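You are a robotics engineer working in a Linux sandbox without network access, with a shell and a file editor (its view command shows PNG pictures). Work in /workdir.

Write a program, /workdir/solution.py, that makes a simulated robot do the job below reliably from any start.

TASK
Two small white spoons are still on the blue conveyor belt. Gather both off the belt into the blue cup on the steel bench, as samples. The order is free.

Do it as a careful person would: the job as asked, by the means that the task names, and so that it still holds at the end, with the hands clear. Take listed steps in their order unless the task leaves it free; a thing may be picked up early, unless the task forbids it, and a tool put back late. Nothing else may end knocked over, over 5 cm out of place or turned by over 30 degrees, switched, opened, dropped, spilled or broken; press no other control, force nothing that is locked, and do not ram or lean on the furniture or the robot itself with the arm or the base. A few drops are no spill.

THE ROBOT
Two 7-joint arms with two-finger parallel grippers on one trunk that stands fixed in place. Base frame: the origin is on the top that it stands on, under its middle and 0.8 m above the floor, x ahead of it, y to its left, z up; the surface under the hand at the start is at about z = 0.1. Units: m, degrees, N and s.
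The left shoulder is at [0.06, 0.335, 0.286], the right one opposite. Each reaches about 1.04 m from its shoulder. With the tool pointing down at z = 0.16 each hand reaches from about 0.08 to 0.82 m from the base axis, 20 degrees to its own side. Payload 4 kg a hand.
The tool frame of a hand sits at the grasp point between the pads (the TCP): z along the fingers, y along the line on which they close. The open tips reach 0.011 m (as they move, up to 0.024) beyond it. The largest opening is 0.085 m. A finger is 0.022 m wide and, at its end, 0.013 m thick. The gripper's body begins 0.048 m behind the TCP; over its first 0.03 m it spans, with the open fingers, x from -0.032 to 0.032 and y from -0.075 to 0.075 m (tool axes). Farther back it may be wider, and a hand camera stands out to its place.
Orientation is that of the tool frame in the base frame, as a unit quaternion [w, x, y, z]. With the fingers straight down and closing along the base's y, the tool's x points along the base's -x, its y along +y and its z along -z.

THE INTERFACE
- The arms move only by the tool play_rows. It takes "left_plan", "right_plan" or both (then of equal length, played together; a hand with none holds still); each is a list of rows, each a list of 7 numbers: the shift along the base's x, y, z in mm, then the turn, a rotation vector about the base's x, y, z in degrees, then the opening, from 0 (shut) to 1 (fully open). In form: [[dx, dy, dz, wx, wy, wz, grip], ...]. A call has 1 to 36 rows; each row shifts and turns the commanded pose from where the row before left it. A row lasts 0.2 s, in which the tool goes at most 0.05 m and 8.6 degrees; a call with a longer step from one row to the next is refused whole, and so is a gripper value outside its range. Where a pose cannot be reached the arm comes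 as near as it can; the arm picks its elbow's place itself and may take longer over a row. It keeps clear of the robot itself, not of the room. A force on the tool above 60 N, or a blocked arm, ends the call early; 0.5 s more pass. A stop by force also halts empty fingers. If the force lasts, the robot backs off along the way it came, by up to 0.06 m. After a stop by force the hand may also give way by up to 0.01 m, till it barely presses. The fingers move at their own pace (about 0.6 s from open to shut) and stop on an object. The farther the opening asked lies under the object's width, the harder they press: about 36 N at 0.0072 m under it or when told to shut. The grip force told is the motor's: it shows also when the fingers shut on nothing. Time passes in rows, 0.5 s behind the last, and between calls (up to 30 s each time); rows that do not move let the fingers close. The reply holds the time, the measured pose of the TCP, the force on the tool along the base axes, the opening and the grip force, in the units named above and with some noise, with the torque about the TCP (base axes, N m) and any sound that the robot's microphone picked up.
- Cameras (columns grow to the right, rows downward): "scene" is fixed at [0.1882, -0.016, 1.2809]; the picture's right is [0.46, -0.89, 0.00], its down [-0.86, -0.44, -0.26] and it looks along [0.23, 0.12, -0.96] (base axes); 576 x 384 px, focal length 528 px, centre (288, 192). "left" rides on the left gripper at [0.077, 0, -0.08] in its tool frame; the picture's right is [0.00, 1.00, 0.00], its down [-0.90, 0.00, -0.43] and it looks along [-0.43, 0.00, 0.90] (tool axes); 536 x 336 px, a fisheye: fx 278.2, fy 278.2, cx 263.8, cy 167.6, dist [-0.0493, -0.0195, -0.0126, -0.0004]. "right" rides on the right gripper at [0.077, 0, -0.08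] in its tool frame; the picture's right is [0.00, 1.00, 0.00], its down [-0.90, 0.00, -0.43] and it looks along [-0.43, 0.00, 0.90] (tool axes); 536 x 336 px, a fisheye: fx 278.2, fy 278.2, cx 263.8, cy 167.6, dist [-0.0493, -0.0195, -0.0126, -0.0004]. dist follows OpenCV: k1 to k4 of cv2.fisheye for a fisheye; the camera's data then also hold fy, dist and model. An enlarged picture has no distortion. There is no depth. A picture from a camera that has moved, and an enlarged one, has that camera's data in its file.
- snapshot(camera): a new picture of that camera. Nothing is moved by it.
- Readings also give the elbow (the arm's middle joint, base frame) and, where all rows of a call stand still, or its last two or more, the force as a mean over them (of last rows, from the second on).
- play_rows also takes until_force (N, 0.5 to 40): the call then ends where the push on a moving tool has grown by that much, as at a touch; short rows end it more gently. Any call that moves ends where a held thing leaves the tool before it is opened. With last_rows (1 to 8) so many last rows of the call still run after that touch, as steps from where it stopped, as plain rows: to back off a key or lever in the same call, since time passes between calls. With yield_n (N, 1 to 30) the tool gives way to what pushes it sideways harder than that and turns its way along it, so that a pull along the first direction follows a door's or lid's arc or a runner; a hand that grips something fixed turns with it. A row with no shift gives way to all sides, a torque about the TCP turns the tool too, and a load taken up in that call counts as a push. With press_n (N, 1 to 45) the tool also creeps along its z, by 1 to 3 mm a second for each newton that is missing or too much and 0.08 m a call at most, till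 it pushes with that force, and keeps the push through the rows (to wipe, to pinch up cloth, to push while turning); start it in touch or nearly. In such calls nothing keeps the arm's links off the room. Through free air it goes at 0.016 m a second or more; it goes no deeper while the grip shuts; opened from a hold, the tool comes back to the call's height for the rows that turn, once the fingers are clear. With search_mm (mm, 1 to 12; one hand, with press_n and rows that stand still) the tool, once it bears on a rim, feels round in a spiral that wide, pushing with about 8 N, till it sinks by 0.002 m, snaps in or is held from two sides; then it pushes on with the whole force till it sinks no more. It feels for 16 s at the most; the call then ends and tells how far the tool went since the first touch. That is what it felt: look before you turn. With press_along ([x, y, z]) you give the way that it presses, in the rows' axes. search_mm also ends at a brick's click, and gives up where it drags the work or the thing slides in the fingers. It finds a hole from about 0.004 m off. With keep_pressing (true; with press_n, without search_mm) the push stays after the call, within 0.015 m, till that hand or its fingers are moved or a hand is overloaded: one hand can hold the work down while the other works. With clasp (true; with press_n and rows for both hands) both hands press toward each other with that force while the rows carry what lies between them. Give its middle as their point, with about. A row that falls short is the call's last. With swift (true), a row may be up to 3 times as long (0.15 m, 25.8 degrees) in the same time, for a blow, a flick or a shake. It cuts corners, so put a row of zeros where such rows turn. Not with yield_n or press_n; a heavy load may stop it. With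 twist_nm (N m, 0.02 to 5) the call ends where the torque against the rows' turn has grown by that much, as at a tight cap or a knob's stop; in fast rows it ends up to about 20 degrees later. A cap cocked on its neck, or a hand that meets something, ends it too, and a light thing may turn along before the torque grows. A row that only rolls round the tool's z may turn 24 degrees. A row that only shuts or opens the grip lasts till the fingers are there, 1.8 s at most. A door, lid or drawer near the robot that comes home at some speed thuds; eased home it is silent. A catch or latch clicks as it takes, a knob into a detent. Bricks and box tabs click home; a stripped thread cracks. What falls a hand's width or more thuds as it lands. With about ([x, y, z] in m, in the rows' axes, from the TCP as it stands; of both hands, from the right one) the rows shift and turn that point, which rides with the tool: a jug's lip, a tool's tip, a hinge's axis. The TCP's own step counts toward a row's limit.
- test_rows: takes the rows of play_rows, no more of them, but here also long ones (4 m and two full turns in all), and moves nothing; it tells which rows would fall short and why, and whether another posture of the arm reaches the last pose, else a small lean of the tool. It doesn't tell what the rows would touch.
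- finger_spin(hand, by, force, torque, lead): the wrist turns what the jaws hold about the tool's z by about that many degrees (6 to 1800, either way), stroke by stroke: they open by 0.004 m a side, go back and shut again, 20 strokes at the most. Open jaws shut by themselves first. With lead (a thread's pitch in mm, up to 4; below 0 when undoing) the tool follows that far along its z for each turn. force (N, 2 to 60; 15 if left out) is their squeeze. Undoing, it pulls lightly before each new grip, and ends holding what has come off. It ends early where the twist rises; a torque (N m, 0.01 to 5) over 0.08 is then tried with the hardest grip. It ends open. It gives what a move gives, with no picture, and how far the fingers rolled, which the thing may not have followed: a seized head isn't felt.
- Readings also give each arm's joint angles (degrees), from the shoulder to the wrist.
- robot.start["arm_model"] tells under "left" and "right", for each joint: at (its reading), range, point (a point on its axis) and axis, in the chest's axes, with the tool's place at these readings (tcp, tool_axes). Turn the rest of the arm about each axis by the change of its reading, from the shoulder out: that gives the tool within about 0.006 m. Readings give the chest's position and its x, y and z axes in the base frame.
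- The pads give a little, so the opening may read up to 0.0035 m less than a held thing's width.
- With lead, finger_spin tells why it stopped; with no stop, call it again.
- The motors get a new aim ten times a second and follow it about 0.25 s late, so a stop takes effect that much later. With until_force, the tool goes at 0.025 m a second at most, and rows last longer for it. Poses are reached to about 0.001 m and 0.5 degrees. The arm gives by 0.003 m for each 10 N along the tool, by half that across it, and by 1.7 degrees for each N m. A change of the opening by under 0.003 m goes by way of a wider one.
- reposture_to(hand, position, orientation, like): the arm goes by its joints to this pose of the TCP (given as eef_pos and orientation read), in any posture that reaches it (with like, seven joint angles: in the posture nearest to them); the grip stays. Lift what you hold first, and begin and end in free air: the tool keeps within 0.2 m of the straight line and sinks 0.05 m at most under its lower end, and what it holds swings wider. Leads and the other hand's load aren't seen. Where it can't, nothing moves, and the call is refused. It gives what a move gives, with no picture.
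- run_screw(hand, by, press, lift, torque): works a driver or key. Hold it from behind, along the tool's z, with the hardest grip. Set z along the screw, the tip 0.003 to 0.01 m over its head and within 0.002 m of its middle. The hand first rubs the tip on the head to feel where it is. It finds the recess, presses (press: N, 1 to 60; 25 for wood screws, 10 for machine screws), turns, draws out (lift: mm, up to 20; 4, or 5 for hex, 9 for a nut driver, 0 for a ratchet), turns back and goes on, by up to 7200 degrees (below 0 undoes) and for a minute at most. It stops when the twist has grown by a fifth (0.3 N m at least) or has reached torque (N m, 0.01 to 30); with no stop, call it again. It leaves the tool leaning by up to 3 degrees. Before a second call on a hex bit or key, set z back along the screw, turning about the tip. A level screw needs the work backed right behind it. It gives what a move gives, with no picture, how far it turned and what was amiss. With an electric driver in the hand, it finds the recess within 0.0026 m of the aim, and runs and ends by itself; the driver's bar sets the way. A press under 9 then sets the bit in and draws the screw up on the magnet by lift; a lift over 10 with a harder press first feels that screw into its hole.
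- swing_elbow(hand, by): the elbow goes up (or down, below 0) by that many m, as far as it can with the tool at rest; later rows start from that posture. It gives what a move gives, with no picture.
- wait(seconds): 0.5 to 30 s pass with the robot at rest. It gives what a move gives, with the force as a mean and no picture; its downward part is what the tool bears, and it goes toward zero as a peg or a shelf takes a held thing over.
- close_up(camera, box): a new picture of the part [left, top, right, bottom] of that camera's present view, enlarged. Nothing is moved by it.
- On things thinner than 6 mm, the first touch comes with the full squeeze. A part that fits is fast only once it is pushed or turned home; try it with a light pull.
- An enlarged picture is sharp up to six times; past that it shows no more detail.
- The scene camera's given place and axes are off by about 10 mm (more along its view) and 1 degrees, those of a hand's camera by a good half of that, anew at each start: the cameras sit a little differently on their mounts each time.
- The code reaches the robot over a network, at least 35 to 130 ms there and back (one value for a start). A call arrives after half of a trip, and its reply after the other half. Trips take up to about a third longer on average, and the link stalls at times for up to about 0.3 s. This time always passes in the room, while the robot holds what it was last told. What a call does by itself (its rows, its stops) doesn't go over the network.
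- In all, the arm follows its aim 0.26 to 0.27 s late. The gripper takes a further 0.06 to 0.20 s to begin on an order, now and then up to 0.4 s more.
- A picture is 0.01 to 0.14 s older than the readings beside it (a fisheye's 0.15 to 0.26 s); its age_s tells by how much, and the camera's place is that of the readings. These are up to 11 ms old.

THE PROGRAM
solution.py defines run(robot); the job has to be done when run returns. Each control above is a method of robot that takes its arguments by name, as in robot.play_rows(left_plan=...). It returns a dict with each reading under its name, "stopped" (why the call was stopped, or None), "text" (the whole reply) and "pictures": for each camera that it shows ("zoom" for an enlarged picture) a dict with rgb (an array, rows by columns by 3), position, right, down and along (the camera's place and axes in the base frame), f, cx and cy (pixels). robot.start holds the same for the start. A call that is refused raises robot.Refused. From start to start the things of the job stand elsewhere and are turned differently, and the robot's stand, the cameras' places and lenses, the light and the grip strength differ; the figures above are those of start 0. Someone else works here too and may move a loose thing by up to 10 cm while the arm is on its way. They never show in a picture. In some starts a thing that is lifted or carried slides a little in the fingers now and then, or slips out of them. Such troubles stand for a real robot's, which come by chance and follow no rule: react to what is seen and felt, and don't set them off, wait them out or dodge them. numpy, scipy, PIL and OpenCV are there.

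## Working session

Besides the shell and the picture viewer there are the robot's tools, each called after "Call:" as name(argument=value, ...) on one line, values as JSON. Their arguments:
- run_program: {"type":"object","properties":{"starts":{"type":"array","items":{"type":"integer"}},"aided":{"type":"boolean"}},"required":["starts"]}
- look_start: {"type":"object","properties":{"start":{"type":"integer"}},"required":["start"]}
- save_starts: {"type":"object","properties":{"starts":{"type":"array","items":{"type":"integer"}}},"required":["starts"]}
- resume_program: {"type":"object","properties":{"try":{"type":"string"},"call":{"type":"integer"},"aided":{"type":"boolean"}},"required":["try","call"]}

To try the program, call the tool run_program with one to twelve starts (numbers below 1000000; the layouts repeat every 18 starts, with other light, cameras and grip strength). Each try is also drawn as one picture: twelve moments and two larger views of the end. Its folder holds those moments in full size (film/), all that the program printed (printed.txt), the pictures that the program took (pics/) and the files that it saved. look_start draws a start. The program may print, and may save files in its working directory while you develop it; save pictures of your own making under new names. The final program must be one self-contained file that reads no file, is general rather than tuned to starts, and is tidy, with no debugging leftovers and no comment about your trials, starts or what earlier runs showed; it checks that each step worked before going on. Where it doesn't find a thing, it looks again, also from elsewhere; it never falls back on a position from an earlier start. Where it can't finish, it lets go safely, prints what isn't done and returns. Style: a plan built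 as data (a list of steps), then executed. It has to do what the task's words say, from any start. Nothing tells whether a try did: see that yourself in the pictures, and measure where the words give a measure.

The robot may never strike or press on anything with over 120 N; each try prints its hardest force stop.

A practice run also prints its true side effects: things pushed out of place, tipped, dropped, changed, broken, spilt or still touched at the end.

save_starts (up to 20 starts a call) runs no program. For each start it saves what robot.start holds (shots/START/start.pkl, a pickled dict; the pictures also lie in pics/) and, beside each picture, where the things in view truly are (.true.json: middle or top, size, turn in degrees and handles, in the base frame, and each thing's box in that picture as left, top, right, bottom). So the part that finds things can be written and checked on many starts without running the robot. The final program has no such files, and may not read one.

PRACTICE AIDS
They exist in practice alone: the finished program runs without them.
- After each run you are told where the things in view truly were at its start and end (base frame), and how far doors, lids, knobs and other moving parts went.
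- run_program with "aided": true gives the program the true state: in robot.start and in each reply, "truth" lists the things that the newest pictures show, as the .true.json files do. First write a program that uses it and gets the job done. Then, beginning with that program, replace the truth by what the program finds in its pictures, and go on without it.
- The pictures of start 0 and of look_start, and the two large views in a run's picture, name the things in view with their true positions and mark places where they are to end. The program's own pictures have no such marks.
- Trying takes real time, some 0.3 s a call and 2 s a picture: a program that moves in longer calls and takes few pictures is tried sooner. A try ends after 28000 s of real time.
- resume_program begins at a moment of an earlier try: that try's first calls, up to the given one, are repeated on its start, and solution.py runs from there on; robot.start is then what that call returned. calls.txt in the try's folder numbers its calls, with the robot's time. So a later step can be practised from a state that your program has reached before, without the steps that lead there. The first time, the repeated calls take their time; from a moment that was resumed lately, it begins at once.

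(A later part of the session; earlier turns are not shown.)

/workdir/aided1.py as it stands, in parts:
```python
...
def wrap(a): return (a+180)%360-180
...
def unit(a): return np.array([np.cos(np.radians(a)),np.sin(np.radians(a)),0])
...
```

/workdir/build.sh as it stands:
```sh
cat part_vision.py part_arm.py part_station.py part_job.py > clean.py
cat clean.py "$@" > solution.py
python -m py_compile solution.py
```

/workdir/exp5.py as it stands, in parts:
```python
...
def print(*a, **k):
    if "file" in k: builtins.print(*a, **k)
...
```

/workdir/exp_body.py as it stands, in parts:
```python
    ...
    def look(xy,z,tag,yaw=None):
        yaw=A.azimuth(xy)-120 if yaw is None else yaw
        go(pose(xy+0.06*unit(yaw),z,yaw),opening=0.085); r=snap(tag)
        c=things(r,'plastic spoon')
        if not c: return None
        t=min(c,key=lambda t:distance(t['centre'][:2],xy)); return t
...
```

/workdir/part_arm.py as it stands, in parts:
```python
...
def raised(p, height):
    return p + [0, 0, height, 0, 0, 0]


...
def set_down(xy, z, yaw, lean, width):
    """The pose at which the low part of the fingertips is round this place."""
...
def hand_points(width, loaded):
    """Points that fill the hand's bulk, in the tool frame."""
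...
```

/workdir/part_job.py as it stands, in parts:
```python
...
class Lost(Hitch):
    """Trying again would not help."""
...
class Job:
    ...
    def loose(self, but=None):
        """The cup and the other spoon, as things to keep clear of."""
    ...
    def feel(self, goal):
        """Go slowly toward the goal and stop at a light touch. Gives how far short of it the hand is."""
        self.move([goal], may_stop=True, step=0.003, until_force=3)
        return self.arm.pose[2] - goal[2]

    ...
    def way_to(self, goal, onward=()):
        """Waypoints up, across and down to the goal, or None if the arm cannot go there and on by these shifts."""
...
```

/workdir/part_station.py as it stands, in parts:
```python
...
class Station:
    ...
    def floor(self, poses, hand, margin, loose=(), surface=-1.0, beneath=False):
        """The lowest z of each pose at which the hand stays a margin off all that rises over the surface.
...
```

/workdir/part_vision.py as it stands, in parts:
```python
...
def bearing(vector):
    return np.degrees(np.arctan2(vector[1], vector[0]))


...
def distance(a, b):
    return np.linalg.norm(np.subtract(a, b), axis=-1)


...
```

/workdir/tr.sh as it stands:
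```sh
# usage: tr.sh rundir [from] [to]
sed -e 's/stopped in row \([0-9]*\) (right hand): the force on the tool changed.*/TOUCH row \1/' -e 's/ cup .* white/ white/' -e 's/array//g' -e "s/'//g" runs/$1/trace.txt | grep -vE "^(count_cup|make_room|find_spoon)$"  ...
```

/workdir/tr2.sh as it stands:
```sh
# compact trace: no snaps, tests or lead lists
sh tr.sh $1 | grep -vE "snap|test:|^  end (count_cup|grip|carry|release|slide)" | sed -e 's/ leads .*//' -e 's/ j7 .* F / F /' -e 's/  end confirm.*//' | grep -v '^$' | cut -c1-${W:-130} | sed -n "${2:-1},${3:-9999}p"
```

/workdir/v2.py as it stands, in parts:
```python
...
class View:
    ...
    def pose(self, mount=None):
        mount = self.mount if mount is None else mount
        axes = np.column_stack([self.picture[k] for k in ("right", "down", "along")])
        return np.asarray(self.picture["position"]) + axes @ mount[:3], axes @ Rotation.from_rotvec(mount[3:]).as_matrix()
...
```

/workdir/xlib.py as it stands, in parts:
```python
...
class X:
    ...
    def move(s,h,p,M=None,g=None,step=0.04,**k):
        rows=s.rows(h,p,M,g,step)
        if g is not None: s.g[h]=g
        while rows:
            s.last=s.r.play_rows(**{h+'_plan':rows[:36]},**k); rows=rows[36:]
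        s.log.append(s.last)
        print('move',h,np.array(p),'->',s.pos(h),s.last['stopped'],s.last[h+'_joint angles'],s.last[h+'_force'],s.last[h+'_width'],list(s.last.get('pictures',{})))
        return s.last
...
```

```bash
cd /workdir && cat part_vision.py
```

```text
"""Gather the two white spoons from the conveyor belt into the blue cup.

The right hand does the work. Lengths are in metres and angles in degrees, in the base frame.
"""
from collections import namedtuple
from itertools import product

import cv2
import numpy as np
from scipy.optimize import least_squares
from scipy.spatial.transform import Rotation

SPOON_COUNT = 2
BELT_Z = 0.1
BENCH_Z = 0.0
CUP_HEIGHT, CUP_RADIUS, CUP_FOOT_RADIUS = 0.055, 0.0415, 0.032
OUTLINE_HEIGHT = {True: 0.007, False: 0.002}  # of a spoon over what it lies on, by "face up"

Spoon = namedtuple("Spoon", "xy yaw surface face_up score scale")  # yaw: from the stub to the bowl
Belt = namedtuple("Belt", "near left right")


# ---------------------------------------------------------------- geometry

def unit(angle):
    return np.array([np.cos(np.radians(angle)), np.sin(np.radians(angle))])


def bearing(vector):
    return np.degrees(np.arctan2(vector[1], vector[0]))


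def turned(points, angle):
    c, s = unit(angle)
    return np.asarray(points) @ np.array([[c, s], [-s, c]])


def wrap(angle):
    return (angle + 180) % 360 - 180


def distance(a, b):
    return np.linalg.norm(np.subtract(a, b), axis=-1)


def grid(low, high, step):
    return np.stack(np.meshgrid(*(np.arange(a, b, step) for a, b in zip(low, high)), indexing="ij"), -1)


def at_height(xy, z):
    xy = np.asarray(xy, float)
    return np.concatenate([xy, np.full((*xy.shape[:-1], 1), z)], -1)


def spoon_outline():
    """Points and outward normals round a spoon whose bowl points along +x."""
    a = np.radians(np.linspace(-146, 146, 60))
    bowl = np.column_stack([5 + 21 * np.cos(a), 13 * np.sin(a)])
    side = np.linspace([-14.5, 7], [-25, 4.7], 8)
    end = np.linspace([-26, 3], [-26, -3], 5)
    points = np.vstack([bowl, side, end, side[::-1] * [1, -1]]) / 1000
    along = np.roll(points, -1, 0) - np.roll(points, 1, 0)
    return points, turned(along, -90) / np.linalg.norm(along, axis=1)[:, None]


OUTLINE, NORMALS = spoon_outline()
STUB, BOWL = grid((-0.0235, -0.003), (-0.016, 0.003), 0.0005), grid((-0.008, -0.007), (0.018, 0.007), 0.0005)


# ---------------------------------------------------------------- seeing

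class View:
    """A picture, with its camera's pose corrected by the mount's shift and rotation vector."""

    def __init__(self, picture, mount=np.zeros(6)):
        self.picture, self.mount = picture, mount
        self.rgb = np.asarray(picture["rgb"], np.float32)
        self.axes = np.column_stack([picture[name] for name in ("right", "down", "along")])

    @property
    def origin(self):
        return self.picture["position"] + self.axes @ self.mount[:3]

    def project(self, points):
        lens = self.picture
        local = (points - self.origin) @ self.axes @ Rotation.from_rotvec(self.mount[3:]).as_matrix()
        off_axis = np.hypot(local[..., 0], local[..., 1]) + 1e-12
        angle = np.arctan2(off_axis, local[..., 2])
        if lens.get("model") == "fisheye":
            radius = angle * np.polyval([*lens["dist"][::-1], 1], angle ** 2)
        else:
            radius = np.tan(angle)
        stretch = np.where(angle < 1.05, radius, 99) / off_axis
        return local[..., :2] * stretch[..., None] * [lens["f"], lens.get("fy", lens["f"])] + [lens["cx"], lens["cy"]]

    def sample(self, xy, z):
        """The colours at a 2-D array of places on the level z, and which of them are in the picture."""
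        pixels = self.project(at_height(xy, z)).astype(np.float32) - 0.5
        seen = ((pixels >= 0) & (pixels <= np.array(self.rgb.shape[1::-1]) - 1)).all(-1)
        return cv2.remap(self.rgb, pixels, None, cv2.INTER_LINEAR, borderMode=cv2.BORDER_REPLICATE), seen


def blueness(rgb):
    return (rgb[..., 2] - rgb[..., 0]) / (rgb[..., 2] + rgb[..., 0] + 30)


def peaks(scores, places, least, spacing, most=6):
    """Indices of the best scores that lie apart from each other."""
    scores = scores.copy()
    for _ in range(most):
        index = np.unravel_index(scores.argmax(), scores.shape)
        if scores[index] < least:
            return
        yield index
        scores[distance(places, places[index]) < spacing] = -1


def edge_offsets(slopes, offsets):
    """Where the edge lies on each profile across an outline, and how far to trust it."""
    slopes = slopes * np.exp(-(offsets / offsets[-1]) ** 2 / 2)
    weights = slopes ** 4 + 1e-20
    strength = slopes.max(1)
    return weights @ offsets / weights.sum(1), np.minimum(1, strength / (np.median(strength) + 1e-6))


def fit_spoon(view, xy, yaw, surface, score):
    """Fit the outline closely. Face up, the ribbed stub is darker than the bowl."""
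    scale, face_up = 1.0, True
    for reach in (0.004, 0.003, 0.002):
        z = surface + OUTLINE_HEIGHT[face_up]
        points, normals = turned(OUTLINE, yaw), turned(NORMALS, yaw)
        offsets = np.linspace(-reach, reach, 33)
        rgb, seen = view.sample(xy + scale * points[:, None] + offsets[:, None] * normals[:, None], z)
        miss, trust = edge_offsets(np.abs(np.gradient(cv2.blur(rgb[..., 0], (3, 1)), axis=1)), offsets)
        effect = np.column_stack([normals, (turned(points, 90) * normals).sum(1), (points * normals).sum(1)])
        change = least_squares(lambda q: trust * seen.all(1) * (effect @ q - miss) / 0.0005,
                               np.zeros(4), loss="soft_l1").x
        xy, yaw, scale = xy + change[:2], yaw + np.degrees(change[2]), np.clip(scale + change[3], 0.8, 1.2)
        stub, bowl = (view.sample(xy + scale * turned(part, yaw), z)[0][..., 0] for part in (STUB, BOWL))
        if reach > 0.002:
            face_up = bool(np.percentile(stub, 25) < 0.87 * np.median(bowl))
    return Spoon(xy, yaw, surface, face_up, score, scale)


def find_spoons(view, places, allowed, surface, least):
    """Spoons on a level surface, by how well the edges follow their outline; the best first.

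    Edges count by their strength against those near by, as white on steel has little contrast.
    """
    step, half, yaws = distance(places[0, 0], places[0, 1]), 29, np.arange(0, 360, 10)
    rgb, seen = view.sample(places, surface + 0.004)
    grey = cv2.GaussianBlur(rgb[..., :2].mean(-1), (0, 0), 0.8)
    slope = (cv2.Sobel(grey, -1, 0, 1) + 1j * cv2.Sobel(grey, -1, 1, 0)) / 8
    usual = 0.3 + 0.5 * cv2.GaussianBlur(np.abs(slope), (0, 0), 6)
    edges = slope ** 2 / (np.abs(slope) ** 2 + usual ** 2) * seen
    scores = []
    for yaw in yaws:
        wanted = (turned(NORMALS, yaw) @ [1, 1j]) ** 2
        wanted -= wanted.mean()
        kernel = np.zeros((2 * half + 1, 2 * half + 1), complex)
        cells = np.round(turned(OUTLINE, yaw) / step).astype(int) + half
        np.add.at(kernel, tuple(cells.T), wanted / np.sum(np.abs(wanted) ** 2))
        scores.append(sum(cv2.filter2D(part(edges).astype(np.float32), -1, part(kernel), borderType=cv2.BORDER_CONSTANT)
                          for part in (np.real, np.imag)))
    best, turn = np.max(scores, 0) * allowed, np.argmax(scores, 0)
    return [fit_spoon(view, places[i], yaws[turn[i]], surface, best[i]) for i in peaks(best, places, least, 0.022)]


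def likeness(view, spoon):
    """The share of the outline that has a crisp edge, unlike a reflection; zero if the bowl is not evenly white."""
    z = spoon.surface + OUTLINE_HEIGHT[spoon.face_up]
    offsets = np.arange(-0.006, 0.0061, 0.0005)
    profiles = spoon.scale * OUTLINE[:, None] + offsets[:, None] * NORMALS[:, None]
    rim, bowl = (view.sample(spoon.xy + turned(points, spoon.yaw), z)[0] for points in (profiles, spoon.scale * BOWL))
    grey = cv2.blur(rim[..., :2].mean(-1), (1, 5))
    steps, middles = np.abs(grey[:, 3:] - grey[:, :-3]), (offsets[3:] + offsets[:-3]) / 2
    crisp = steps[:, np.abs(middles) < 0.0014].max(1) > 1.8 * steps[:, middles > 0.0035].mean(1) + 1
    return crisp.mean() * (np.percentile(bowl.min(-1), 5) > 0.76 * np.percentile(bowl.max(-1), 80))


def fit_cup(view, xy):
    """Fit the rim where the wall does not show beyond it. Gives its middle and the share of it that fits."""
    normals = unit(np.arange(0, 360, 4)).T
    shrink = 1 - CUP_HEIGHT / (view.origin[2] - BENCH_Z)
    for reach in (0.02, 0.01, 0.005):
        foot = (view.origin[:2] - xy) * (1 - shrink)
        outer = normals[normals @ foot + CUP_FOOT_RADIUS * shrink < CUP_RADIUS]
        offsets = np.linspace(-reach, reach, 41)
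        rgb, seen = view.sample(xy + (CUP_RADIUS + offsets[:, None]) * outer[:, None], BENCH_Z + CUP_HEIGHT)
        blue = cv2.blur(blueness(rgb), (3, 1))
        miss, trust = edge_offsets(np.maximum(0, -np.gradient(blue, axis=1)), offsets)
        trust = trust * seen.all(1) * (blue.max(1) - blue[:, -1] > 0.15)
        fit = least_squares(lambda q: np.append(trust * (outer @ q[:2] + q[2] - miss), 3 * q[2]) / 0.001,
                            np.zeros(3), loss="cauchy")
        xy = xy + fit.x[:2]
    return xy, np.mean((trust > 0) & (np.abs(outer @ fit.x[:2] + fit.x[2] - miss) < 0.002))


def find_cups(view, low, high, least=0.35):
    """Vivid blue discs of the cup's size, as (middle, share of the rim that fits); the best first."""
    step = 0.003
    places = grid(low, high, step)
    rgb, seen = view.sample(places, BENCH_Z + CUP_HEIGHT)
    blue = (np.clip((blueness(rgb) - 0.15) / 0.25, 0, 1) * seen).astype(np.float32)
    radius = distance(grid((-0.063, -0.063), (0.064, 0.064), step), 0)
    disc, ring = radius < CUP_RADIUS - 0.003, np.abs(radius - CUP_RADIUS - 0.014) < 0.007
    scores = cv2.filter2D(blue, -1, disc / disc.sum() - ring / ring.sum(), borderType=cv2.BORDER_CONSTANT)
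    return [fit_cup(view, places[i]) for i in peaks(scores, places, least, 0.06)]


def white_in_cup(view, xy):
    """How many spoons' worth of white shows in the cup, seen from above."""
    step = 0.001
    places = grid(xy - CUP_RADIUS, xy + CUP_RADIUS, step)
    rgb, seen = view.sample(places, BENCH_Z + 0.01)
    inside = seen & (distance(places, xy) < CUP_RADIUS - 0.002)
    return np.sum(inside & (blueness(rgb) < 0.15)) * step ** 2 / cv2.contourArea(OUTLINE.astype(np.float32))


def best_run(gains):
    """The stretch of indices with the greatest sum, which bridges short dips."""
    sums = np.concatenate([[0], np.cumsum(gains)])
    last = (sums - np.minimum.accumulate(sums)).argmax()
    return sums[:last + 1].argmin(), last


def find_belt(views):
    """The wide blue band that runs away from the robot, or None. Blue in one view is enough, as glare wanders."""
    step = 0.002
    places = grid((0.1, -1.0), (0.9, 0.8), step)
    blue, seen = np.zeros((2, *places.shape[:2]), bool)
    for view in views:
        rgb, shown = view.sample(places, BELT_Z)
        shown &= rgb.max(-1) > 70
        blue |= shown & (blueness(rgb) > 0.1)
        seen |= shown
    gains = blue - 0.45 * seen
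    first, last = best_run(gains[places[:, 0, 0] > 0.5].sum(0) - 15)
    if not 0.2 < (last - first) * step < 0.5:
        return None
    near = best_run(gains[:, first:last].sum(1) - 1)[0]
    return Belt(places[near, 0, 0], places[0, last - 1, 1] + step / 2, places[0, first, 1] - step / 2)


def calibrate(sightings):
    """The hand camera's mount error that best explains (spoon number, view, spoon) sightings on the belt."""
    ends = np.array([[-0.026, 0], [0.026, 0]])
    firsts = list({number: (number, spoon) for number, _, spoon in reversed(sightings)}.values())
    slots = {number: 6 + 3 * i for i, (number, _) in enumerate(firsts)}
    marks = []
    for number, view, spoon in sightings:
        z = spoon.surface + OUTLINE_HEIGHT[spoon.face_up]
        pixels = view.project(at_height(spoon.xy + spoon.scale * turned(ends, spoon.yaw), z))
        marks.append((slots[number], View(view.picture), z, pixels))

    def misses(q):
        out = [q[:6] / [0.004, 0.004, 0.008, 0.01, 0.01, 0.01]]
        for i, view, z, pixels in marks:
            view.mount = q[:6]
            out.append((view.project(at_height(q[i:i + 2] + turned(ends, np.degrees(q[i + 2])), z)) - pixels).ravel())
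        return np.concatenate(out)

    guess = np.concatenate([np.zeros(6), *([*spoon.xy, np.radians(spoon.yaw)] for _, spoon in firsts)])
    return least_squares(misses, guess, loss="soft_l1", x_scale=0.005).x[:6]
```

```bash
cd /workdir && ls runs | tail -20; sh tr2.sh 026_start17 | wc -l; sh tr2.sh 026_start17 1 200
```

```text
020_start120
020_start121
020_start122
020_start123
020_start124
020_start125
021_start118
022_start10
023_start118
024_start129
024_start130
024_start132
024_start136
024_start140
024_start141
024_start142
024_start143
025_start132
026_start13
026_start17
248
park_spare_arm
   3.8 l n15 [0.3049, 0.6271, 0.4218] w 0.085 F [-0.2, 0.2, -0.3]  
  end park_spare_arm cpu 0.0
locate_belt
  end locate_belt cpu 1.6
survey_belt
   8.5 r n10 [0.3852, -0.1527, 0.2999] w 0.085 F [0.6, 0.3, 0.8]  
   17.2 r n12 [0.4724, 0.004, 0.3004] w 0.085 F [0.2, 0.1, 0.3]  
   26.3 r n16 [0.4635, -0.1099, 0.2996] w 0.085 F [0.3, 0.2, 0.7]  
  end survey_belt cpu 14.9
find_cup
   35.7 r n16 [0.0853, 0.1118, 0.2103] w 0.085 F [-1.1, 0.5, 0.8]  
  end find_cup cpu 0.4
confirm (([ 0.532, -0.041]), 21, 0.1, 0.92)
   40.1 r n16 [0.5486, -0.0855, 0.1991] w 0.085 F [-0.2, 0.6, 0.1]  
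grip_spoon
   43.8 r n4 [0.5284, -0.0394, 0.146] w 0.0613 F [0.1, 0.3, 0.5]  
   45.4 r n5 [0.5322, -0.04, 0.1354] w 0.0613 F [0.4, 1.0, 0.2] {until_force: 5} 
confirm (([ 0.537, -0.037]), 22, 0.1, 0.94)
   47.5 r n4 [0.5328, -0.04, 0.1467] w 0.0613 F [-1.0, 0.0, 0.0]  
   49.0 r n4 [0.5541, -0.0808, 0.2005] w 0.0854 F [0.2, -0.2, 0.0]  
   50.3 r n3 [0.5541, -0.0807, 0.1993] w 0.0854 F [0.3, -1.3, -0.4]  
  HITCH the spoon is no longer where it was
confirm (([ 0.411, -0.099]), 145, 0.1, 0.84)
   55.0 r n10 [0.4501, -0.1263, 0.1989] w 0.0854 F [0.4, 0.3, -0.4]  
grip_spoon
   58.9 r n4 [0.4102, -0.0947, 0.1465] w 0.0429 F [-0.4, 1.6, 0.6]  
   60.1 r n3 [0.4087, -0.0945, 0.1364] w 0.0429 F [0.2, 0.2, 0.2]  
   62.6 r n11 [0.4085, -0.0936, 0.1221] w 0.0429 F [-1.0, 0.1, 0.5] {until_force: 3} TOUCH row 7
   63.8 r n3 [0.4093, -0.0937, 0.1231] w 0.0429 F [0.0, 0.5, -0.4]  
   65.3 r n3 [0.4092, -0.0943, 0.1241] w 0.0244 F [0.0, 1.1, 1.3]  
   67.0 r n5 [0.4095, -0.0949, 0.1444] w 0.0244 F [0.6, 0.5, -0.1]  
carry_spoon
   76.2 r n12 [0.2729, 0.1555, 0.2329] w 0.0244 F [0.3, -0.1, -0.1]  
   79.3 r n12 [0.2719, 0.1523, 0.0456] w 0.0244 F [-0.5, 0.0, 0.5]  
   82.5 r n13 [0.3014, 0.1059, 0.0433] w 0.0244 F [-0.7, 0.5, 0.1] {until_force: 3} 
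   84.4 r n3 [0.3013, 0.1059, 0.0433] w 0.0363 F [0.0, 0.2, 0.2]  
   87.8 r n14 [0.2724, 0.1541, 0.0433] w 0.0363 F [0.0, 0.0, 0.0]  
  HITCH laid down
   90.6 r n9 [0.271, 0.1545, 0.2113] w 0.0363 F [0.2, 0.1, -0.6]  
   92.1 r n4 [0.3448, 0.1107, 0.2308] w 0.0853 F [-0.6, 0.2, 0.4]  
   93.3 r n3 [0.344, 0.1096, 0.2299] w 0.0853 F [-0.1, -0.9, 0.3]  
confirm (([0.307, 0.097]), 106, 0.0, 0.83)
   98.4 r n11 [0.1003, 0.1275, 0.2076] w 0.0853 F [-0.3, 0.7, 0.0]  
   101.6 r n10 [0.3047, 0.1506, 0.1835] w 0.0853 F [0.5, -0.5, -0.9]  
slide_spoon
   111.4 r n4 [0.306, 0.1495, 0.2112] w 0.0853 F [0.6, 0.2, -0.1]  
   113.4 r n7 [0.2868, 0.1419, 0.21] w 0.0 F [0.6, -0.8, -0.4]  
   121.1 r n35 [0.2861, 0.1418, 0.0443] w 0.0 F [0.5, -0.8, 0.0] {until_force: 5} 
   124.0 r n11 [0.3066, 0.1068, 0.0463] w 0.0 F [0.4, -0.1, 0.4] {until_force: 3} 
   126.1 r n11 [0.3073, 0.1069, 0.0319] w 0.0 F [-0.3, 0.1, 1.0] {until_force: 3} TOUCH row 7
   129.0 r n11 [0.2883, 0.1376, 0.0314] w 0.0 F [2.3, -2.4, 10.8] {press_n: 4} 
   130.4 r n4 [0.2856, 0.1393, 0.0418] w 0.0 F [0.3, 0.2, -0.4]  
confirm (([0.291, 0.123]), 107, 0.0, 0.84)
   133.2 r n9 [0.287, 0.1385, 0.2108] w 0.0 F [-0.4, 0.2, 0.5]  
   135.1 r n6 [0.0941, 0.1286, 0.2113] w 0.0849 F [0.3, -0.6, 0.1]  
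   136.4 r n3 [0.1, 0.1272, 0.2098] w 0.0849 F [-0.1, -0.6, -0.5]  
   139.4 r n9 [0.2912, 0.0931, 0.2091] w 0.0849 F [0.4, 0.4, 0.4]  
slide_spoon
   152.8 r n4 [0.2924, 0.0937, 0.2166] w 0.0849 F [-0.6, 0.9, -0.8]  
   154.7 r n6 [0.2886, 0.1341, 0.2147] w 0.0451 F [0.2, -0.4, -0.7]  
   162.6 r n36 [0.2895, 0.133, 0.0391] w 0.0451 F [-0.1, 0.2, -0.4] {until_force: 5} 
   163.6 r n2 [0.2892, 0.133, 0.0391] w 0.0451 F [0.3, 0.4, 0.7] {until_force: 5} 
   165.7 r n11 [0.2886, 0.1325, 0.0247] w 0.0451 F [-0.4, -0.4, 0.9] {until_force: 3} TOUCH row 7
   167.0 r n3 [0.2888, 0.1325, 0.0257] w 0.0451 F [-0.6, -0.3, 0.2]  
   170.4 r n14 [0.2312, 0.1321, 0.0268] w 0.0451 F [0.2, -0.6, 0.2] {until_force: 8} 
   171.9 r n4 [0.2301, 0.1316, 0.0421] w 0.0451 F [-0.1, 0.4, -0.2]  
confirm (([0.24 , 0.127]), 108, 0.0, 0.85)
   174.5 r n8 [0.2304, 0.1323, 0.2086] w 0.0451 F [-0.5, -0.3, -1.2]  
   176.2 r n5 [0.0985, 0.1277, 0.2109] w 0.0853 F [-0.9, 0.3, 0.5]  
   177.6 r n3 [0.0986, 0.1266, 0.2107] w 0.0853 F [-0.3, -0.3, 0.1]  
   180.4 r n8 [0.2402, 0.1012, 0.2099] w 0.0853 F [0.1, -0.3, -0.3]  
slide_spoon
   194.0 r n4 [0.2243, 0.1545, 0.2118] w 0.0001 F [0.3, 0.1, 0.0]  
   201.7 r n35 [0.2238, 0.158, 0.0486] w 0.0001 F [-0.1, 0.0, 0.1] {until_force: 5} 
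   204.6 r n11 [0.2455, 0.1202, 0.0478] w 0.0001 F [0.4, 0.0, 1.1] {until_force: 3} 
   206.7 r n11 [0.2458, 0.1208, 0.0321] w 0.0001 F [-0.8, 0.1, 0.9] {until_force: 3} TOUCH row 7
   209.6 r n11 [0.226, 0.154, 0.026] w 0.0001 F [1.5, -3.5, 5.3] {press_n: 4} 
   211.0 r n4 [0.2244, 0.1547, 0.0392] w 0.0001 F [0.3, 0.4, -0.3]  
confirm (([0.228, 0.145]), 130, 0.0, 0.86)
   213.2 r n6 [0.2239, 0.1552, 0.1817] w 0.0001 F [0.7, 0.1, 0.3]  
   214.8 r n5 [0.1019, 0.1267, 0.2101] w 0.0852 F [0.2, -0.5, 0.2]  
   216.1 r n3 [0.0978, 0.1274, 0.2098] w 0.0852 F [-0.6, 0.0, -0.2]  
   219.2 r n10 [0.2438, 0.1253, 0.2125] w 0.0852 F [-0.2, 0.3, 0.0]  
slide_spoon
   232.6 r n8 [0.2394, 0.1657, 0.2111] w 0.0 F [-0.4, 0.3, -0.3]  
   240.3 r n35 [0.2405, 0.1652, 0.0486] w 0.0 F [-0.6, 0.4, 0.5] {until_force: 5} 
   243.2 r n11 [0.2385, 0.1248, 0.049] w 0.0 F [-0.4, -0.1, 0.1] {until_force: 3} 
   245.4 r n11 [0.2399, 0.1247, 0.0316] w 0.0 F [-0.1, 0.2, 1.1] {until_force: 3} TOUCH row 8
   248.2 r n11 [0.239, 0.1645, 0.0263] w 0.0 F [0.3, -3.5, 5.1] {press_n: 4} 
   249.7 r n4 [0.239, 0.1653, 0.0393] w 0.0 F [0.0, 0.2, -0.2]  
confirm (([0.238, 0.156]), 130, 0.0, 0.76)
   251.9 r n6 [0.2384, 0.1651, 0.1626] w 0.0 F [0.8, -0.1, -0.2]  
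   253.8 r n6 [0.0999, 0.1273, 0.2098] w 0.0853 F [0.7, 0.0, 0.0]  
   255.0 r n3 [0.0976, 0.1268, 0.2106] w 0.0853 F [-0.3, -0.5, 1.1]  
   258.2 r n10 [0.2533, 0.134, 0.212] w 0.0853 F [-0.1, -0.4, -0.2]  
confirm (([0.236, 0.122]), 129, 0.0, 0.75)
   263.4 r n10 [0.1002, 0.1281, 0.208] w 0.0853 F [0.7, -0.2, 0.7]  
   268.1 r n18 [0.2635, 0.1266, 0.2119] w 0.0853 F [0.0, 0.4, 0.5]  
slide_spoon
   283.1 r n15 [0.2348, 0.1673, 0.2095] w 0.0001 F [-0.4, -0.4, 0.2]  
   290.8 r n35 [0.2355, 0.1674, 0.0489] w 0.0001 F [-0.2, -0.3, 0.0] {until_force: 5} 
   293.6 r n11 [0.2357, 0.1247, 0.049] w 0.0001 F [-0.9, -0.2, -0.2] {until_force: 3} 
   295.9 r n11 [0.2355, 0.1237, 0.0317] w 0.0001 F [0.7, -0.7, 1.2] {until_force: 3} TOUCH row 8
   298.8 r n11 [0.2351, 0.1632, 0.0264] w 0.0001 F [0.1, -3.0, 4.1] {press_n: 4} 
   300.2 r n4 [0.2353, 0.1648, 0.0394] w 0.0001 F [0.2, 0.8, 0.1]  
confirm (([0.235, 0.156]), 128, 0.0, 0.64)
   302.4 r n6 [0.2337, 0.1636, 0.1637] w 0.0001 F [-1.0, -0.1, 0.9]  
   304.3 r n6 [0.099, 0.1262, 0.2104] w 0.0854 F [-0.1, 0.4, 0.3]  
   305.5 r n3 [0.0985, 0.1282, 0.2094] w 0.0854 F [-0.6, -0.6, 0.6]  
   308.7 r n10 [0.2534, 0.1338, 0.2101] w 0.0854 F [-0.3, 0.0, 0.4]  
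slide_spoon
   322.6 r n8 [0.2309, 0.168, 0.2118] w 0.0 F [0.7, -0.4, 0.4]  
   330.3 r n35 [0.2346, 0.1687, 0.046] w 0.0 F [-0.1, 0.3, 1.7] {until_force: 5} 
   333.2 r n11 [0.2335, 0.1243, 0.0498] w 0.0 F [0.0, 0.3, -1.0] {until_force: 3} 
   335.5 r n11 [0.2324, 0.1247, 0.0314] w 0.0 F [-0.5, -0.5, 1.3] {until_force: 3} TOUCH row 8
   338.4 r n11 [0.2316, 0.1642, 0.0263] w 0.0 F [0.7, -2.6, 5.9] {press_n: 4} 
   339.8 r n4 [0.2317, 0.1653, 0.0392] w 0.0 F [0.2, 0.5, 0.2]  
confirm (([0.232, 0.156]), 128, 0.0, 0.77)
   342.2 r n6 [0.2323, 0.1649, 0.1639] w 0.0 F [-0.8, 0.6, 0.5]  
   343.8 r n5 [0.0978, 0.1264, 0.2076] w 0.0852 F [-0.8, -0.1, -0.1]  
   345.1 r n3 [0.0981, 0.1277, 0.211] w 0.0852 F [-0.9, 0.3, -0.5]  
   348.3 r n10 [0.2494, 0.1342, 0.2107] w 0.0852 F [0.0, -0.1, 0.1]  
slide_spoon
   362.8 r n8 [0.2291, 0.1675, 0.2116] w 0.0001 F [0.6, 0.4, -0.1]  
   370.4 r n35 [0.229, 0.1678, 0.0503] w 0.0001 F [-0.7, -0.3, -0.5] {until_force: 5} 
   373.3 r n11 [0.2287, 0.1241, 0.0479] w 0.0001 F [-0.2, -0.1, 0.7] {until_force: 3} 
   375.6 r n11 [0.2295, 0.1249, 0.0316] w 0.0001 F [-0.5, 0.0, -0.1] {until_force: 3} TOUCH row 8
   378.4 r n11 [0.2291, 0.1646, 0.0263] w 0.0001 F [0.3, -3.1, 6.4] {press_n: 4} 
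   379.9 r n4 [0.2288, 0.1648, 0.0393] w 0.0001 F [-1.1, -0.8, 0.8]  
confirm (([0.229, 0.156]), 129, 0.0, 0.74)
   381.9 r n5 [0.2282, 0.1639, 0.1229] w 0.0001 F [-0.1, -0.6, 0.1]  
   383.8 r n6 [0.1003, 0.128, 0.21] w 0.0853 F [0.4, -0.3, 0.2]  
   385.1 r n3 [0.0982, 0.1277, 0.2101] w 0.0853 F [0.5, -0.6, -0.4]  
   388.3 r n10 [0.2452, 0.134, 0.183] w 0.0853 F [0.7, 0.0, 0.3]  
slide_spoon
   402.1 r n8 [0.2474, 0.1617, 0.1831] w 0.0 F [0.0, 0.4, 0.1]  
   408.6 r n29 [0.2471, 0.1608, 0.0484] w 0.0 F [0.1, -0.1, 1.0] {until_force: 5} 
   411.5 r n11 [0.2272, 0.1275, 0.0487] w 0.0 F [-0.9, -0.1, 0.6] {until_force: 3} 
   413.8 r n11 [0.2269, 0.126, 0.0316] w 0.0 F [-0.8, 0.3, 0.6] {until_force: 3} TOUCH row 8
   416.6 r n11 [0.2458, 0.1597, 0.0265] w 0.0 F [-1.6, -3.4, 7.5] {press_n: 4} 
   418.1 r n4 [0.2463, 0.1603, 0.0385] w 0.0 F [-0.4, -0.2, -0.6]  
confirm (([0.242, 0.152]), 132, 0.0, 0.84)
   420.4 r n6 [0.2474, 0.16, 0.1834] w 0.0 F [0.1, 0.5, 0.7]  
   422.3 r n6 [0.0982, 0.1279, 0.2108] w 0.0853 F [0.5, -1.0, 0.1]  
   423.5 r n3 [0.0981, 0.1269, 0.2099] w 0.0853 F [0.1, 0.3, -0.1]  
   427.0 r n11 [0.2613, 0.1299, 0.2113] w 0.0853 F [0.4, -0.5, 0.8]  
   432.3 r n11 [0.2424, 0.1355, 0.228] w 0.0853 F [0.2, 0.1, -0.5]  
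   436.9 r n9 [0.3927, 0.0385, 0.2295] w 0.0853 F [0.1, -0.6, 0.1]  
   443.1 r n9 [0.2351, 0.1412, 0.2289] w 0.0853 F [-0.8, -0.3, 0.9]  
   448.2 r n10 [0.433, 0.1396, 0.2332] w 0.0853 F [0.4, 0.0, 0.1]  
   454.3 r n12 [0.1752, 0.3125, 0.228] w 0.0853 F [0.1, 0.5, 0.4]  
   463.5 r n20 [0.0476, -0.0141, 0.2316] w 0.0853 F [-0.6, 0.5, 0.1]  
   469.9 r n17 [0.0652, -0.2296, 0.2287] w 0.0853 F [0.4, -0.2, 0.7]  
  HITCH no spoon was found outside the cup
   474.9 r n13 [0.1011, 0.1263, 0.2126] w 0.0853 F [-0.6, -0.5, -1.0]  
confirm (([0.226, 0.123]), 132, 0.0, 0.86)
   479.0 r n6 [0.0969, 0.1273, 0.2083] w 0.0853 F [0.9, 0.1, -0.6]  
   484.0 r n19 [0.1999, 0.1321, 0.1698] w 0.0853 F [-0.4, -0.8, -0.3]  
   490.0 r n14 [0.226, 0.139, 0.2297] w 0.0853 F [-0.3, -0.6, 0.6]  
   494.6 r n9 [0.392, 0.0715, 0.2323] w 0.0853 F [0.5, -0.1, 0.3]  
   501.1 r n9 [0.2342, 0.1767, 0.2281] w 0.0853 F [0.7, 0.3, 0.1]  
   506.1 r n10 [0.4363, 0.1729, 0.2301] w 0.0853 F [-0.4, -0.8, -0.4]  
   514.6 r n14 [0.0344, 0.2046, 0.2299] w 0.0853 F [-0.3, -0.3, -0.2]  
   519.6 r n10 [0.062, 0.0042, 0.2296] w 0.0853 F [-0.6, -0.2, 0.4]  
   524.4 r n11 [0.0909, -0.0239, 0.23] w 0.0853 F [0.4, 0.3, 0.4] {until_force: 5} 
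   532.4 r n36 [0.077, -0.17, 0.2305] w 0.0853 F [0.1, 0.0, -0.3]  
   535.1 r n10 [0.0737, -0.1996, 0.2294] w 0.0853 F [-0.3, 0.0, -0.4]  
  HITCH no spoon was found outside the cup
   544.0 r n24 [0.0994, 0.127, 0.2105] w 0.0853 F [0.4, 0.2, 0.3]  
   549.4 r n13 [0.2403, 0.1144, 0.2323] w 0.0853 F [0.5, -0.7, 0.0]  
   553.9 r n9 [0.4094, 0.0484, 0.2297] w 0.0853 F [0.0, 0.1, 0.6]  
   560.0 r n9 [0.2501, 0.1488, 0.2308] w 0.0853 F [-0.9, -1.0, -0.7]  
   564.8 r n10 [0.4466, 0.1489, 0.2289] w 0.0853 F [-1.1, -0.4, -0.1]  
   571.5 r n12 [0.1728, 0.3096, 0.2289] w 0.0853 F [0.0, -0.6, 0.4]  
   584.4 r n27 [0.0558, -0.1965, 0.2287] w 0.0853 F [0.5, 0.1, 0.0]  
  HITCH no spoon was found outside the cup
   591.4 r n24 [0.1012, 0.1248, 0.2088] w 0.0853 F [-0.4, 0.5, -0.3]  
confirm (([0.226, 0.122]), 132, 0.0, 0.82)
   594.9 r n6 [0.0982, 0.1273, 0.211] w 0.0853 F [-0.4, -0.2, 0.5]  
   599.3 r n16 [0.2521, 0.1222, 0.2101] w 0.0853 F [0.5, 0.2, 0.1]  
slide_spoon
   609.4 r n14 [0.2483, 0.16, 0.2137] w 0.0 F [0.5, 0.3, 0.1]  
   617.3 r n36 [0.2481, 0.1601, 0.0467] w 0.0 F [0.5, -0.3, 0.1] {until_force: 5} 
   620.1 r n11 [0.2261, 0.1245, 0.0487] w 0.0 F [0.2, 0.6, -0.3] {until_force: 3} 
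   622.3 r n11 [0.227, 0.1247, 0.0317] w 0.0 F [-0.3, 0.9, 0.7] {until_force: 3} TOUCH row 8
   625.2 r n11 [0.2457, 0.158, 0.0264] w 0.0 F [-2.2, -3.2, 7.7] {press_n: 4} 
   626.7 r n4 [0.2458, 0.1587, 0.0393] w 0.0 F [-0.4, 0.3, 0.5]  
confirm (([0.242, 0.15 ]), 131, 0.0, 0.67)
   628.9 r n6 [0.2457, 0.1584, 0.1847] w 0.0 F [-1.0, 0.3, 0.2]  
   630.7 r n6 [0.1001, 0.1282, 0.2084] w 0.0853 F [-0.1, 0.2, -0.8]  
   632.0 r n3 [0.0978, 0.1262, 0.2096] w 0.0853 F [0.1, 0.6, -0.1]  
   635.4 r n11 [0.2597, 0.1291, 0.2108] w 0.0853 F [-0.3, -0.8, -0.4]  
slide_spoon
   647.8 r n8 [0.2469, 0.1612, 0.2111] w 0.0 F [-0.3, -0.5, -1.1]  
   655.4 r n35 [0.2474, 0.1609, 0.0485] w 0.0 F [-0.3, 0.4, 0.7] {until_force: 5} 
   658.3 r n11 [0.2247, 0.1247, 0.0489] w 0.0 F [1.0, -0.5, -0.1] {until_force: 3} 
   660.7 r n11 [0.2254, 0.1246, 0.0317] w 0.0 F [0.0, 0.3, 0.4] {until_force: 3} TOUCH row 9
   663.5 r n11 [0.2446, 0.1581, 0.0263] w 0.0 F [-1.9, -3.4, 6.6] {press_n: 4} 
   665.0 r n4 [0.246, 0.1597, 0.0389] w 0.0 F [0.1, -0.1, 0.3]  
```

```bash
cd /workdir && ls runs/026_start17 runs/026_start13; cat runs/026_start17/drops.txt; echo; cat runs/026_start13/drops.txt; sh tr.sh 026_start17 | grep -E "end (survey|slide)" | cut -c1-260
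```

```text
runs/026_start13:
calls.txt
drops.txt
film.png
log.pkl
printed.txt
solution.py
trace.txt

runs/026_start17:
calls.txt
drops.txt
film.png
printed.txt
solution.py
trace.txt
drop at (0.016, 0.04) t 87.8
       find_spoon [([0.022, 0.04, 0.003], 107.0, 0)]
       confirm [([0.004, 0.07, 0.003], 109.0, 0)]
       confirm [([-0.04, 0.06, 0.003], 130.0, 0)]
       confirm [([-0.046, 0.066, 0.003], 129.0, 0)]
       confirm [([-0.05, 0.065, 0.003], 128.0, 0)]
       confirm [([-0.053, 0.066, 0.003], 128.0, 0)]
       confirm [([-0.056, 0.065, 0.003], 129.0, 0)]
       confirm [([-0.059, 0.066, 0.003], 131.0, 0)]
       confirm [([-0.059, 0.065, 0.003], 131.0, 0)]
       confirm [([-0.06, 0.065, 0.003], 132.0, 0)]
       confirm [([-0.06, 0.065, 0.003], 133.0, 0)]
       confirm [([-0.062, 0.063, 0.003], 133.0, 0)]
       confirm [([-0.063, 0.063, 0.003], 133.0, 0)]

drop at (0.016, 0.04) t 96.2
       find_spoon [([0.018, 0.03, 0.003], -25.0, 180)]
       confirm [([-0.003, 0.057, 0.003], -25.0, 180)]
       confirm [([-0.003, 0.093, 0.003], -26.0, 180)]
       confirm [([-0.039, 0.101, 0.003], -27.0, 180)]
   recovered at [-0.047  0.104] t 236.2
no way (0.1, 0.045)
drop at (-0.02, 0.04) t 262.0
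       find_spoon [([-0.012, 0.053, 0.003], -32.0, 180)]
       confirm [([-0.032, 0.083, 0.003], -32.0, 180)]
       confirm [([-0.068, 0.091, 0.003], -33.0, 180)]
   recovered at [-0.075  0.095] t 366.7
  end survey_belt cpu 14.9 leads [0.411 -0.099 144 z0.1 U 0.84, 0.532 -0.041 21 z0.1 D 0.92] white None in 0 [ 0.284  0.057 -0.293] [-0.0012 -0.0008 -0.0059  0.0046 -0.0011 -0.0027]
  end slide_spoon cpu 8.5 leads [0.288 0.127 107 z0 U 0.85] white 0.0 in 0
  end slide_spoon cpu 12.0 leads [0.245 0.117 129 z0 U 0.86] white 0.0 in 0
  end slide_spoon cpu 11.7 leads [0.239 0.122 129 z0 U 0.76] white 0.0 in 0
  end slide_spoon cpu 11.2 leads [0.236 0.122 128 z0 U 0.75] white 0.0 in 0
  end slide_spoon cpu 11.3 leads [0.232 0.123 128 z0 U 0.77] white 0.0 in 0
  end slide_spoon cpu 11.6 leads [0.229 0.122 129 z0 U 0.74] white 0.0 in 0
  end slide_spoon cpu 11.7 leads [0.226 0.123 132 z0 U 0.84] white 0.0 in 0
  end slide_spoon cpu 11.7 leads [0.226 0.122 132 z0 U 0.81] white 0.0 in 0
  end slide_spoon cpu 7.1 leads [0.225 0.122 132 z0 U 0.84] white 0.0 in 0
  end slide_spoon cpu 10.3 leads [0.225 0.121 133 z0 U 0.76] white 0.0 in 0
  end slide_spoon cpu 11.8 leads [0.223 0.120 133 z0 U 0.79] white 0.0 in 0
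  end slide_spoon cpu 11.1 leads [0.216 0.127 312 z0 D 0.45] white 0.0 in 0
```

```bash
cd /workdir && cat > exp8.py <<'EOF'

# ---- practice only: how well do tip drags work on a spoon on the bench
_ev = open("drags.txt", "w")
def _truth(job, near):
    job.look(near, 0.2, -90, 0.04)
    r = job.robot.log[-1][1]
    t = min((t for t in r["truth"] if t["name"] == "plastic spoon"), key=lambda t: distance(t["centre"][:2], near))
    return np.array(t["centre"][:2]), t["yaw"], t["tilt"]
def carry_spoon(job):
    home = job.station.corner + (-0.01, 0.14)
    if distance(home, job.cup) < 0.13: home = job.station.corner + (-0.17, 0.25) if job.cup[1] < job.station.corner[1] + 0.1 else job.station.corner + (0.0, 0.13)
    p = pose(home, 0.03, -90)
    job.move(job.way_to(p), may_stop=True); job.move([job.arm.pose], opening=job.arm.width + 0.012); job.move([raised(job.arm.pose, 0.05)])
    xy, yaw, tilt = _truth(job, home)
    for pre, lean, press, step in [(0, 0, 4, .005), (1, 0, 4, .005), (1, 0, 8, .005), (1, 15, 4, .005), (1, -15, 4, .005), (0, 15, 4, .005), (1, 28, 4, .005), (1, 0, 4, .002)] * 2:
        heading = bearing(home - xy) if distance(home, xy) > 0.012 else np.random.choice([90, -90, 45, 225])
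        start = set_down(xy, 0.006, -90, lean * unit(heading + 180), 0)
        if not (way := job.way_to(raised(start, 0.015))): continue
        job.move(way[:3], opening=0); job.move(way[3:])
        job.feel(raised(way[-1], -0.025)); s = job.arm.pose
        if pre: job.move([s, s, s], may_stop=True, press_n=press)
        s2 = job.arm.pose; F2 = job.robot.last["right_force"]
        job.move([s2 + 0.03 * np.pad(unit(heading), (0, 4))], may_stop=True, step=step, press_n=press); e = job.arm.pose; F = job.robot.last["right_force"]
        job.move([raised(job.arm.pose, 0.015)], step=0.01)
        xy2, yaw2, tilt2 = _truth(job, xy + 0.02 * unit(heading))
        print(f"pre {pre} lean {lean} press {press} step {step} tilt {tilt} rel {wrap(heading - yaw):.0f}: moved {1000 * (xy2 - xy) @ unit(heading):.0f} side {1000 * (xy2 - xy) @ unit(heading + 90):.0f} dz {1000*(s[2]-start[2]):.1f} {1000*(s2[2]-start[2]):.1f} {1000*(e[2]-start[2]):.1f} F {F2} {F}", file=_ev, flush=True)
        xy, yaw, tilt = xy2, yaw2, tilt2
    raise Lost("done")
Job.carry_spoon = carry_spoon
_sort = Job.confirm_a_lead
def confirm_a_lead(job, least):
    job.leads = [l for l in job.leads if l.face_up] or job.leads
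    return _sort(job, least)
Job.confirm_a_lead = confirm_a_lead
EOF
sh build.sh harness.py exp8.py
```

```text
(no output)
```

Call:
run_program(starts=[17], aided=true)

```text
start 17: the program ran to its end; ended at 345 s after 266 calls; force stops 0; side effects: none; picture: runs/027_start17/film.png
truly, at the start (base frame, m): plastic spoon middle [0.538, -0.038, 0.103], turned 22.0 degrees; sample cup middle [0.098, 0.189, 0.028], turned -168.0 degrees; plastic spoon middle [0.412, -0.097, 0.103], turned 144.0 degrees; encoder arm middle [0.331, 0.081, 0.129], turned to -0.0 degrees (shut 0.0, open 100.0); measuring wheel middle [0.315, 0.044, 0.132], turned to -0.0 degrees (shut 0.0, open 360.0); pressure knob middle [0.5, 0.484, 0.232], turned to 180.0 degrees (shut 0.0, open 180.0); catch tray middle [0.254, -0.121, 0.025], turned -90.0 degrees; tub lid middle [0.3, 0.355, 0.056], turned -90.0 degrees; batch tub middle [0.3, 0.355, 0.029], turned -90.0 degrees; air shut-off valve middle [0.5, 0.55, 0.231], turned to 90.0 degrees (shut 0.0, open 90.0); scorched spoon middle [0.329, -0.395, 0.007], turned -93.0 degrees; sensor cable middle [0.642, -0.453, 0.14]; air hose middle [0.771, 0.325, 0.151]; valve cable middle [0.733, 0.33, 0.088]; condensate cup middle [0.5, 0.489, 0.035], turned -90.0 degrees; inspection dish middle [0.295, -0.425, 0.008], turned -90.0 degrees
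truly, at the end (base frame, m): plastic spoon middle [0.538, -0.038, 0.103], turned 22.0 degrees; sample cup middle [0.098, 0.189, 0.028], turned -168.0 degrees; plastic spoon middle [0.277, 0.2, 0.003], turned 98.0 degrees; encoder arm middle [0.331, 0.081, 0.129], turned to -0.0 degrees (shut 0.0, open 100.0); measuring wheel middle [0.315, 0.044, 0.132], turned to -0.0 degrees (shut 0.0, open 360.0); air shut-off valve middle [0.5, 0.55, 0.231], turned to 90.0 degrees (shut 0.0, open 90.0); tub lid middle [0.3, 0.355, 0.056], turned -90.0 degrees; pressure knob middle [0.5, 0.484, 0.232], turned to 180.0 degrees (shut 0.0, open 180.0); batch tub middle [0.3, 0.355, 0.029], turned -90.0 degrees; catch tray middle [0.254, -0.121, 0.025], turned -90.0 degrees; tare key middle [0.162, 0.457, 0.036], slid to -0.0 (shut 0.0, open 0.002); pre-inked stamp middle [0.29, 0.7, 0.038], turned -90.0 degrees; spray bottle middle [0.53, 0.7, 0.135], turned -70.0 degrees; marker pen middle [0.34, 0.62, 0.009], turned -10.0 degrees; sponge middle [0.4, 0.7, 0.016]; bench scale middle [0.23, 0.5, 0.021], turned -90.0 degrees
truly, parts that move: encoder arm turns from 0 (shut) to 100 (open) degrees: -0 at the start, -0 to -0 on the way, -0 at the end; measuring wheel turns from 0 (shut) to 360 (open) degrees: -0 at the start, -0 to -0 on the way, -0 at the end; pressure knob turns from 0 (shut) to 180 (open) degrees: 180 at the start, 180 to 180 on the way, 180 at the end; air shut-off valve turns from 0 (shut) to 90 (open) degrees: 90 at the start, 90 to 90 on the way, 90 at the end; tare key slides from 0 (shut) to 2 (open) mm: -0 at the start, -0 to -0 on the way, -0 at the end
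put spoon 1 in the cup: the spoon is no longer where it was
put spoon 1 in the cup: done
Not done: put spoon 1 in the cup; put spoon 2 in the cup; see that no spoon is left on the belt
```

```bash
cd /workdir && cat runs/027_start17/drags.txt
```

```text
pre 0 lean 0 press 4 step 0.005 tilt 0 rel 137: moved 24 side 0 dz 0.5 0.5 0.1 F [0.2, 0.7, 0.7] [1.5, 0.7, 4.5]
pre 1 lean 0 press 4 step 0.005 tilt 0 rel -39: moved 28 side -1 dz 0.2 0.0 0.1 F [0.0, 0.0, 3.2] [-0.9, -1.0, 4.9]
pre 1 lean 0 press 8 step 0.005 tilt 0 rel -45: moved 28 side 0 dz 0.2 -0.1 0.0 F [-0.5, -2.6, 8.1] [-2.3, -2.4, 8.2]
pre 1 lean 15 press 4 step 0.005 tilt 0 rel 133: moved 5 side 5 dz -0.9 -1.7 -7.2 F [-1.1, -1.1, 3.5] [0.0, -1.1, 2.4]
pre 1 lean -15 press 4 step 0.005 tilt 0 rel 117: moved 32 side -9 dz -1.8 -1.9 -2.6 F [0.3, 0.8, 3.0] [0.2, -1.8, 2.2]
pre 0 lean 15 press 4 step 0.005 tilt 0 rel 132: moved 4 side 11 dz -1.2 -1.2 -7.4 F [-0.5, -0.2, -0.3] [-0.1, -2.4, 4.4]
pre 1 lean 28 press 4 step 0.005 tilt 0 rel -44: moved 4 side 7 dz -1.9 -2.5 -8.2 F [1.2, 0.8, 3.5] [-1.2, -2.5, 4.5]
pre 1 lean 0 press 4 step 0.002 tilt 0 rel 176: moved 27 side 0 dz 0.2 0.0 0.0 F [-0.8, -0.5, 3.4] [0.0, 2.1, 4.0]
pre 0 lean 0 press 4 step 0.005 tilt 0 rel -21: moved 27 side 0 dz 0.3 0.3 0.1 F [-0.2, -0.2, 0.4] [-0.6, -1.7, 4.5]
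pre 1 lean 0 press 4 step 0.005 tilt 0 rel 177: moved 26 side 0 dz 0.2 0.0 0.2 F [-0.1, 0.0, 5.0] [-0.6, 1.6, 4.4]
pre 1 lean 0 press 8 step 0.005 tilt 0 rel -3: moved 28 side -1 dz 0.2 -0.1 0.1 F [-0.6, -2.1, 8.1] [0.7, -1.8, 7.6]
pre 1 lean 15 press 4 step 0.005 tilt 0 rel 130: moved 1 side 6 dz -1.2 -1.5 -7.1 F [-0.4, -0.9, 3.2] [1.0, -1.6, 3.3]
pre 1 lean -15 press 4 step 0.005 tilt 0 rel -50: moved 25 side -4 dz -1.2 -1.8 -1.4 F [-1.2, -0.5, 4.0] [-0.6, -0.3, 2.0]
pre 0 lean 15 press 4 step 0.005 tilt 0 rel 109: moved -1 side 2 dz -1.5 -1.5 -7.4 F [-0.4, -0.8, 1.9] [0.1, -0.3, 5.5]
pre 1 lean 28 press 4 step 0.005 tilt 0 rel 105: moved -2 side 2 dz -2.0 -2.9 -8.5 F [-0.6, -0.7, 2.7] [2.9, 0.8, 6.8]
pre 1 lean 0 press 4 step 0.002 tilt 0 rel 103: moved 29 side -2 dz 0.3 0.2 0.1 F [-0.1, 0.4, 2.7] [1.3, -0.4, 3.4]
```

```bash
cd /workdir && python - <<'EOF'
s = open('exp8.py').read()
a = s.index("    for pre, lean, press, step in"); b = s.index("        if not (way :=")
s = s[:a] + '''    pre, press, step = 0, 4, .005
    for lean, skew, back in [(l, k, b) for _ in range(2) for l in (15, 28, 40) for k, b in ((0, 0), (45, 0), (0, -0.006), (45, -0.006), (0, 0.008))]:
        heading = bearing(home - xy) if distance(home, xy) > 0.012 else np.random.choice([90, -90, 45, 225])
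        hand_yaw = min((heading + skew + 90 * k for k in range(4)), key=lambda y: abs(wrap(y + 90)))
        start = set_down(xy + 0.005 * unit(yaw) - back * unit(heading), 0.006, wrap(hand_yaw), lean * unit(heading + 180), 0)
        if job.station.floor(start, hand_points(0, False), 0.008, job.loose(job.spoon), 0)[0] > start[2] or job.station.floor(start + 0.03 * np.pad(unit(heading), (0, 4)), hand_points(0, False), 0.008, job.loose(job.spoon), 0)[0] > start[2]:
            lean, heading = 0, bearing(home - xy); start = set_down(xy, 0.006, -90, (0, 0), 0); home_far = True
''' + s[b:]
s = s.replace('f"pre {pre} lean {lean} press {press} step {step} tilt', 'f"lean {lean} skew {skew} back {back} tilt').replace(" F {F2} {F}", " F {F}")
open('exp8.py', 'w').write(s)
EOF
sh build.sh harness.py exp8.py
```

```text
(no output)
```

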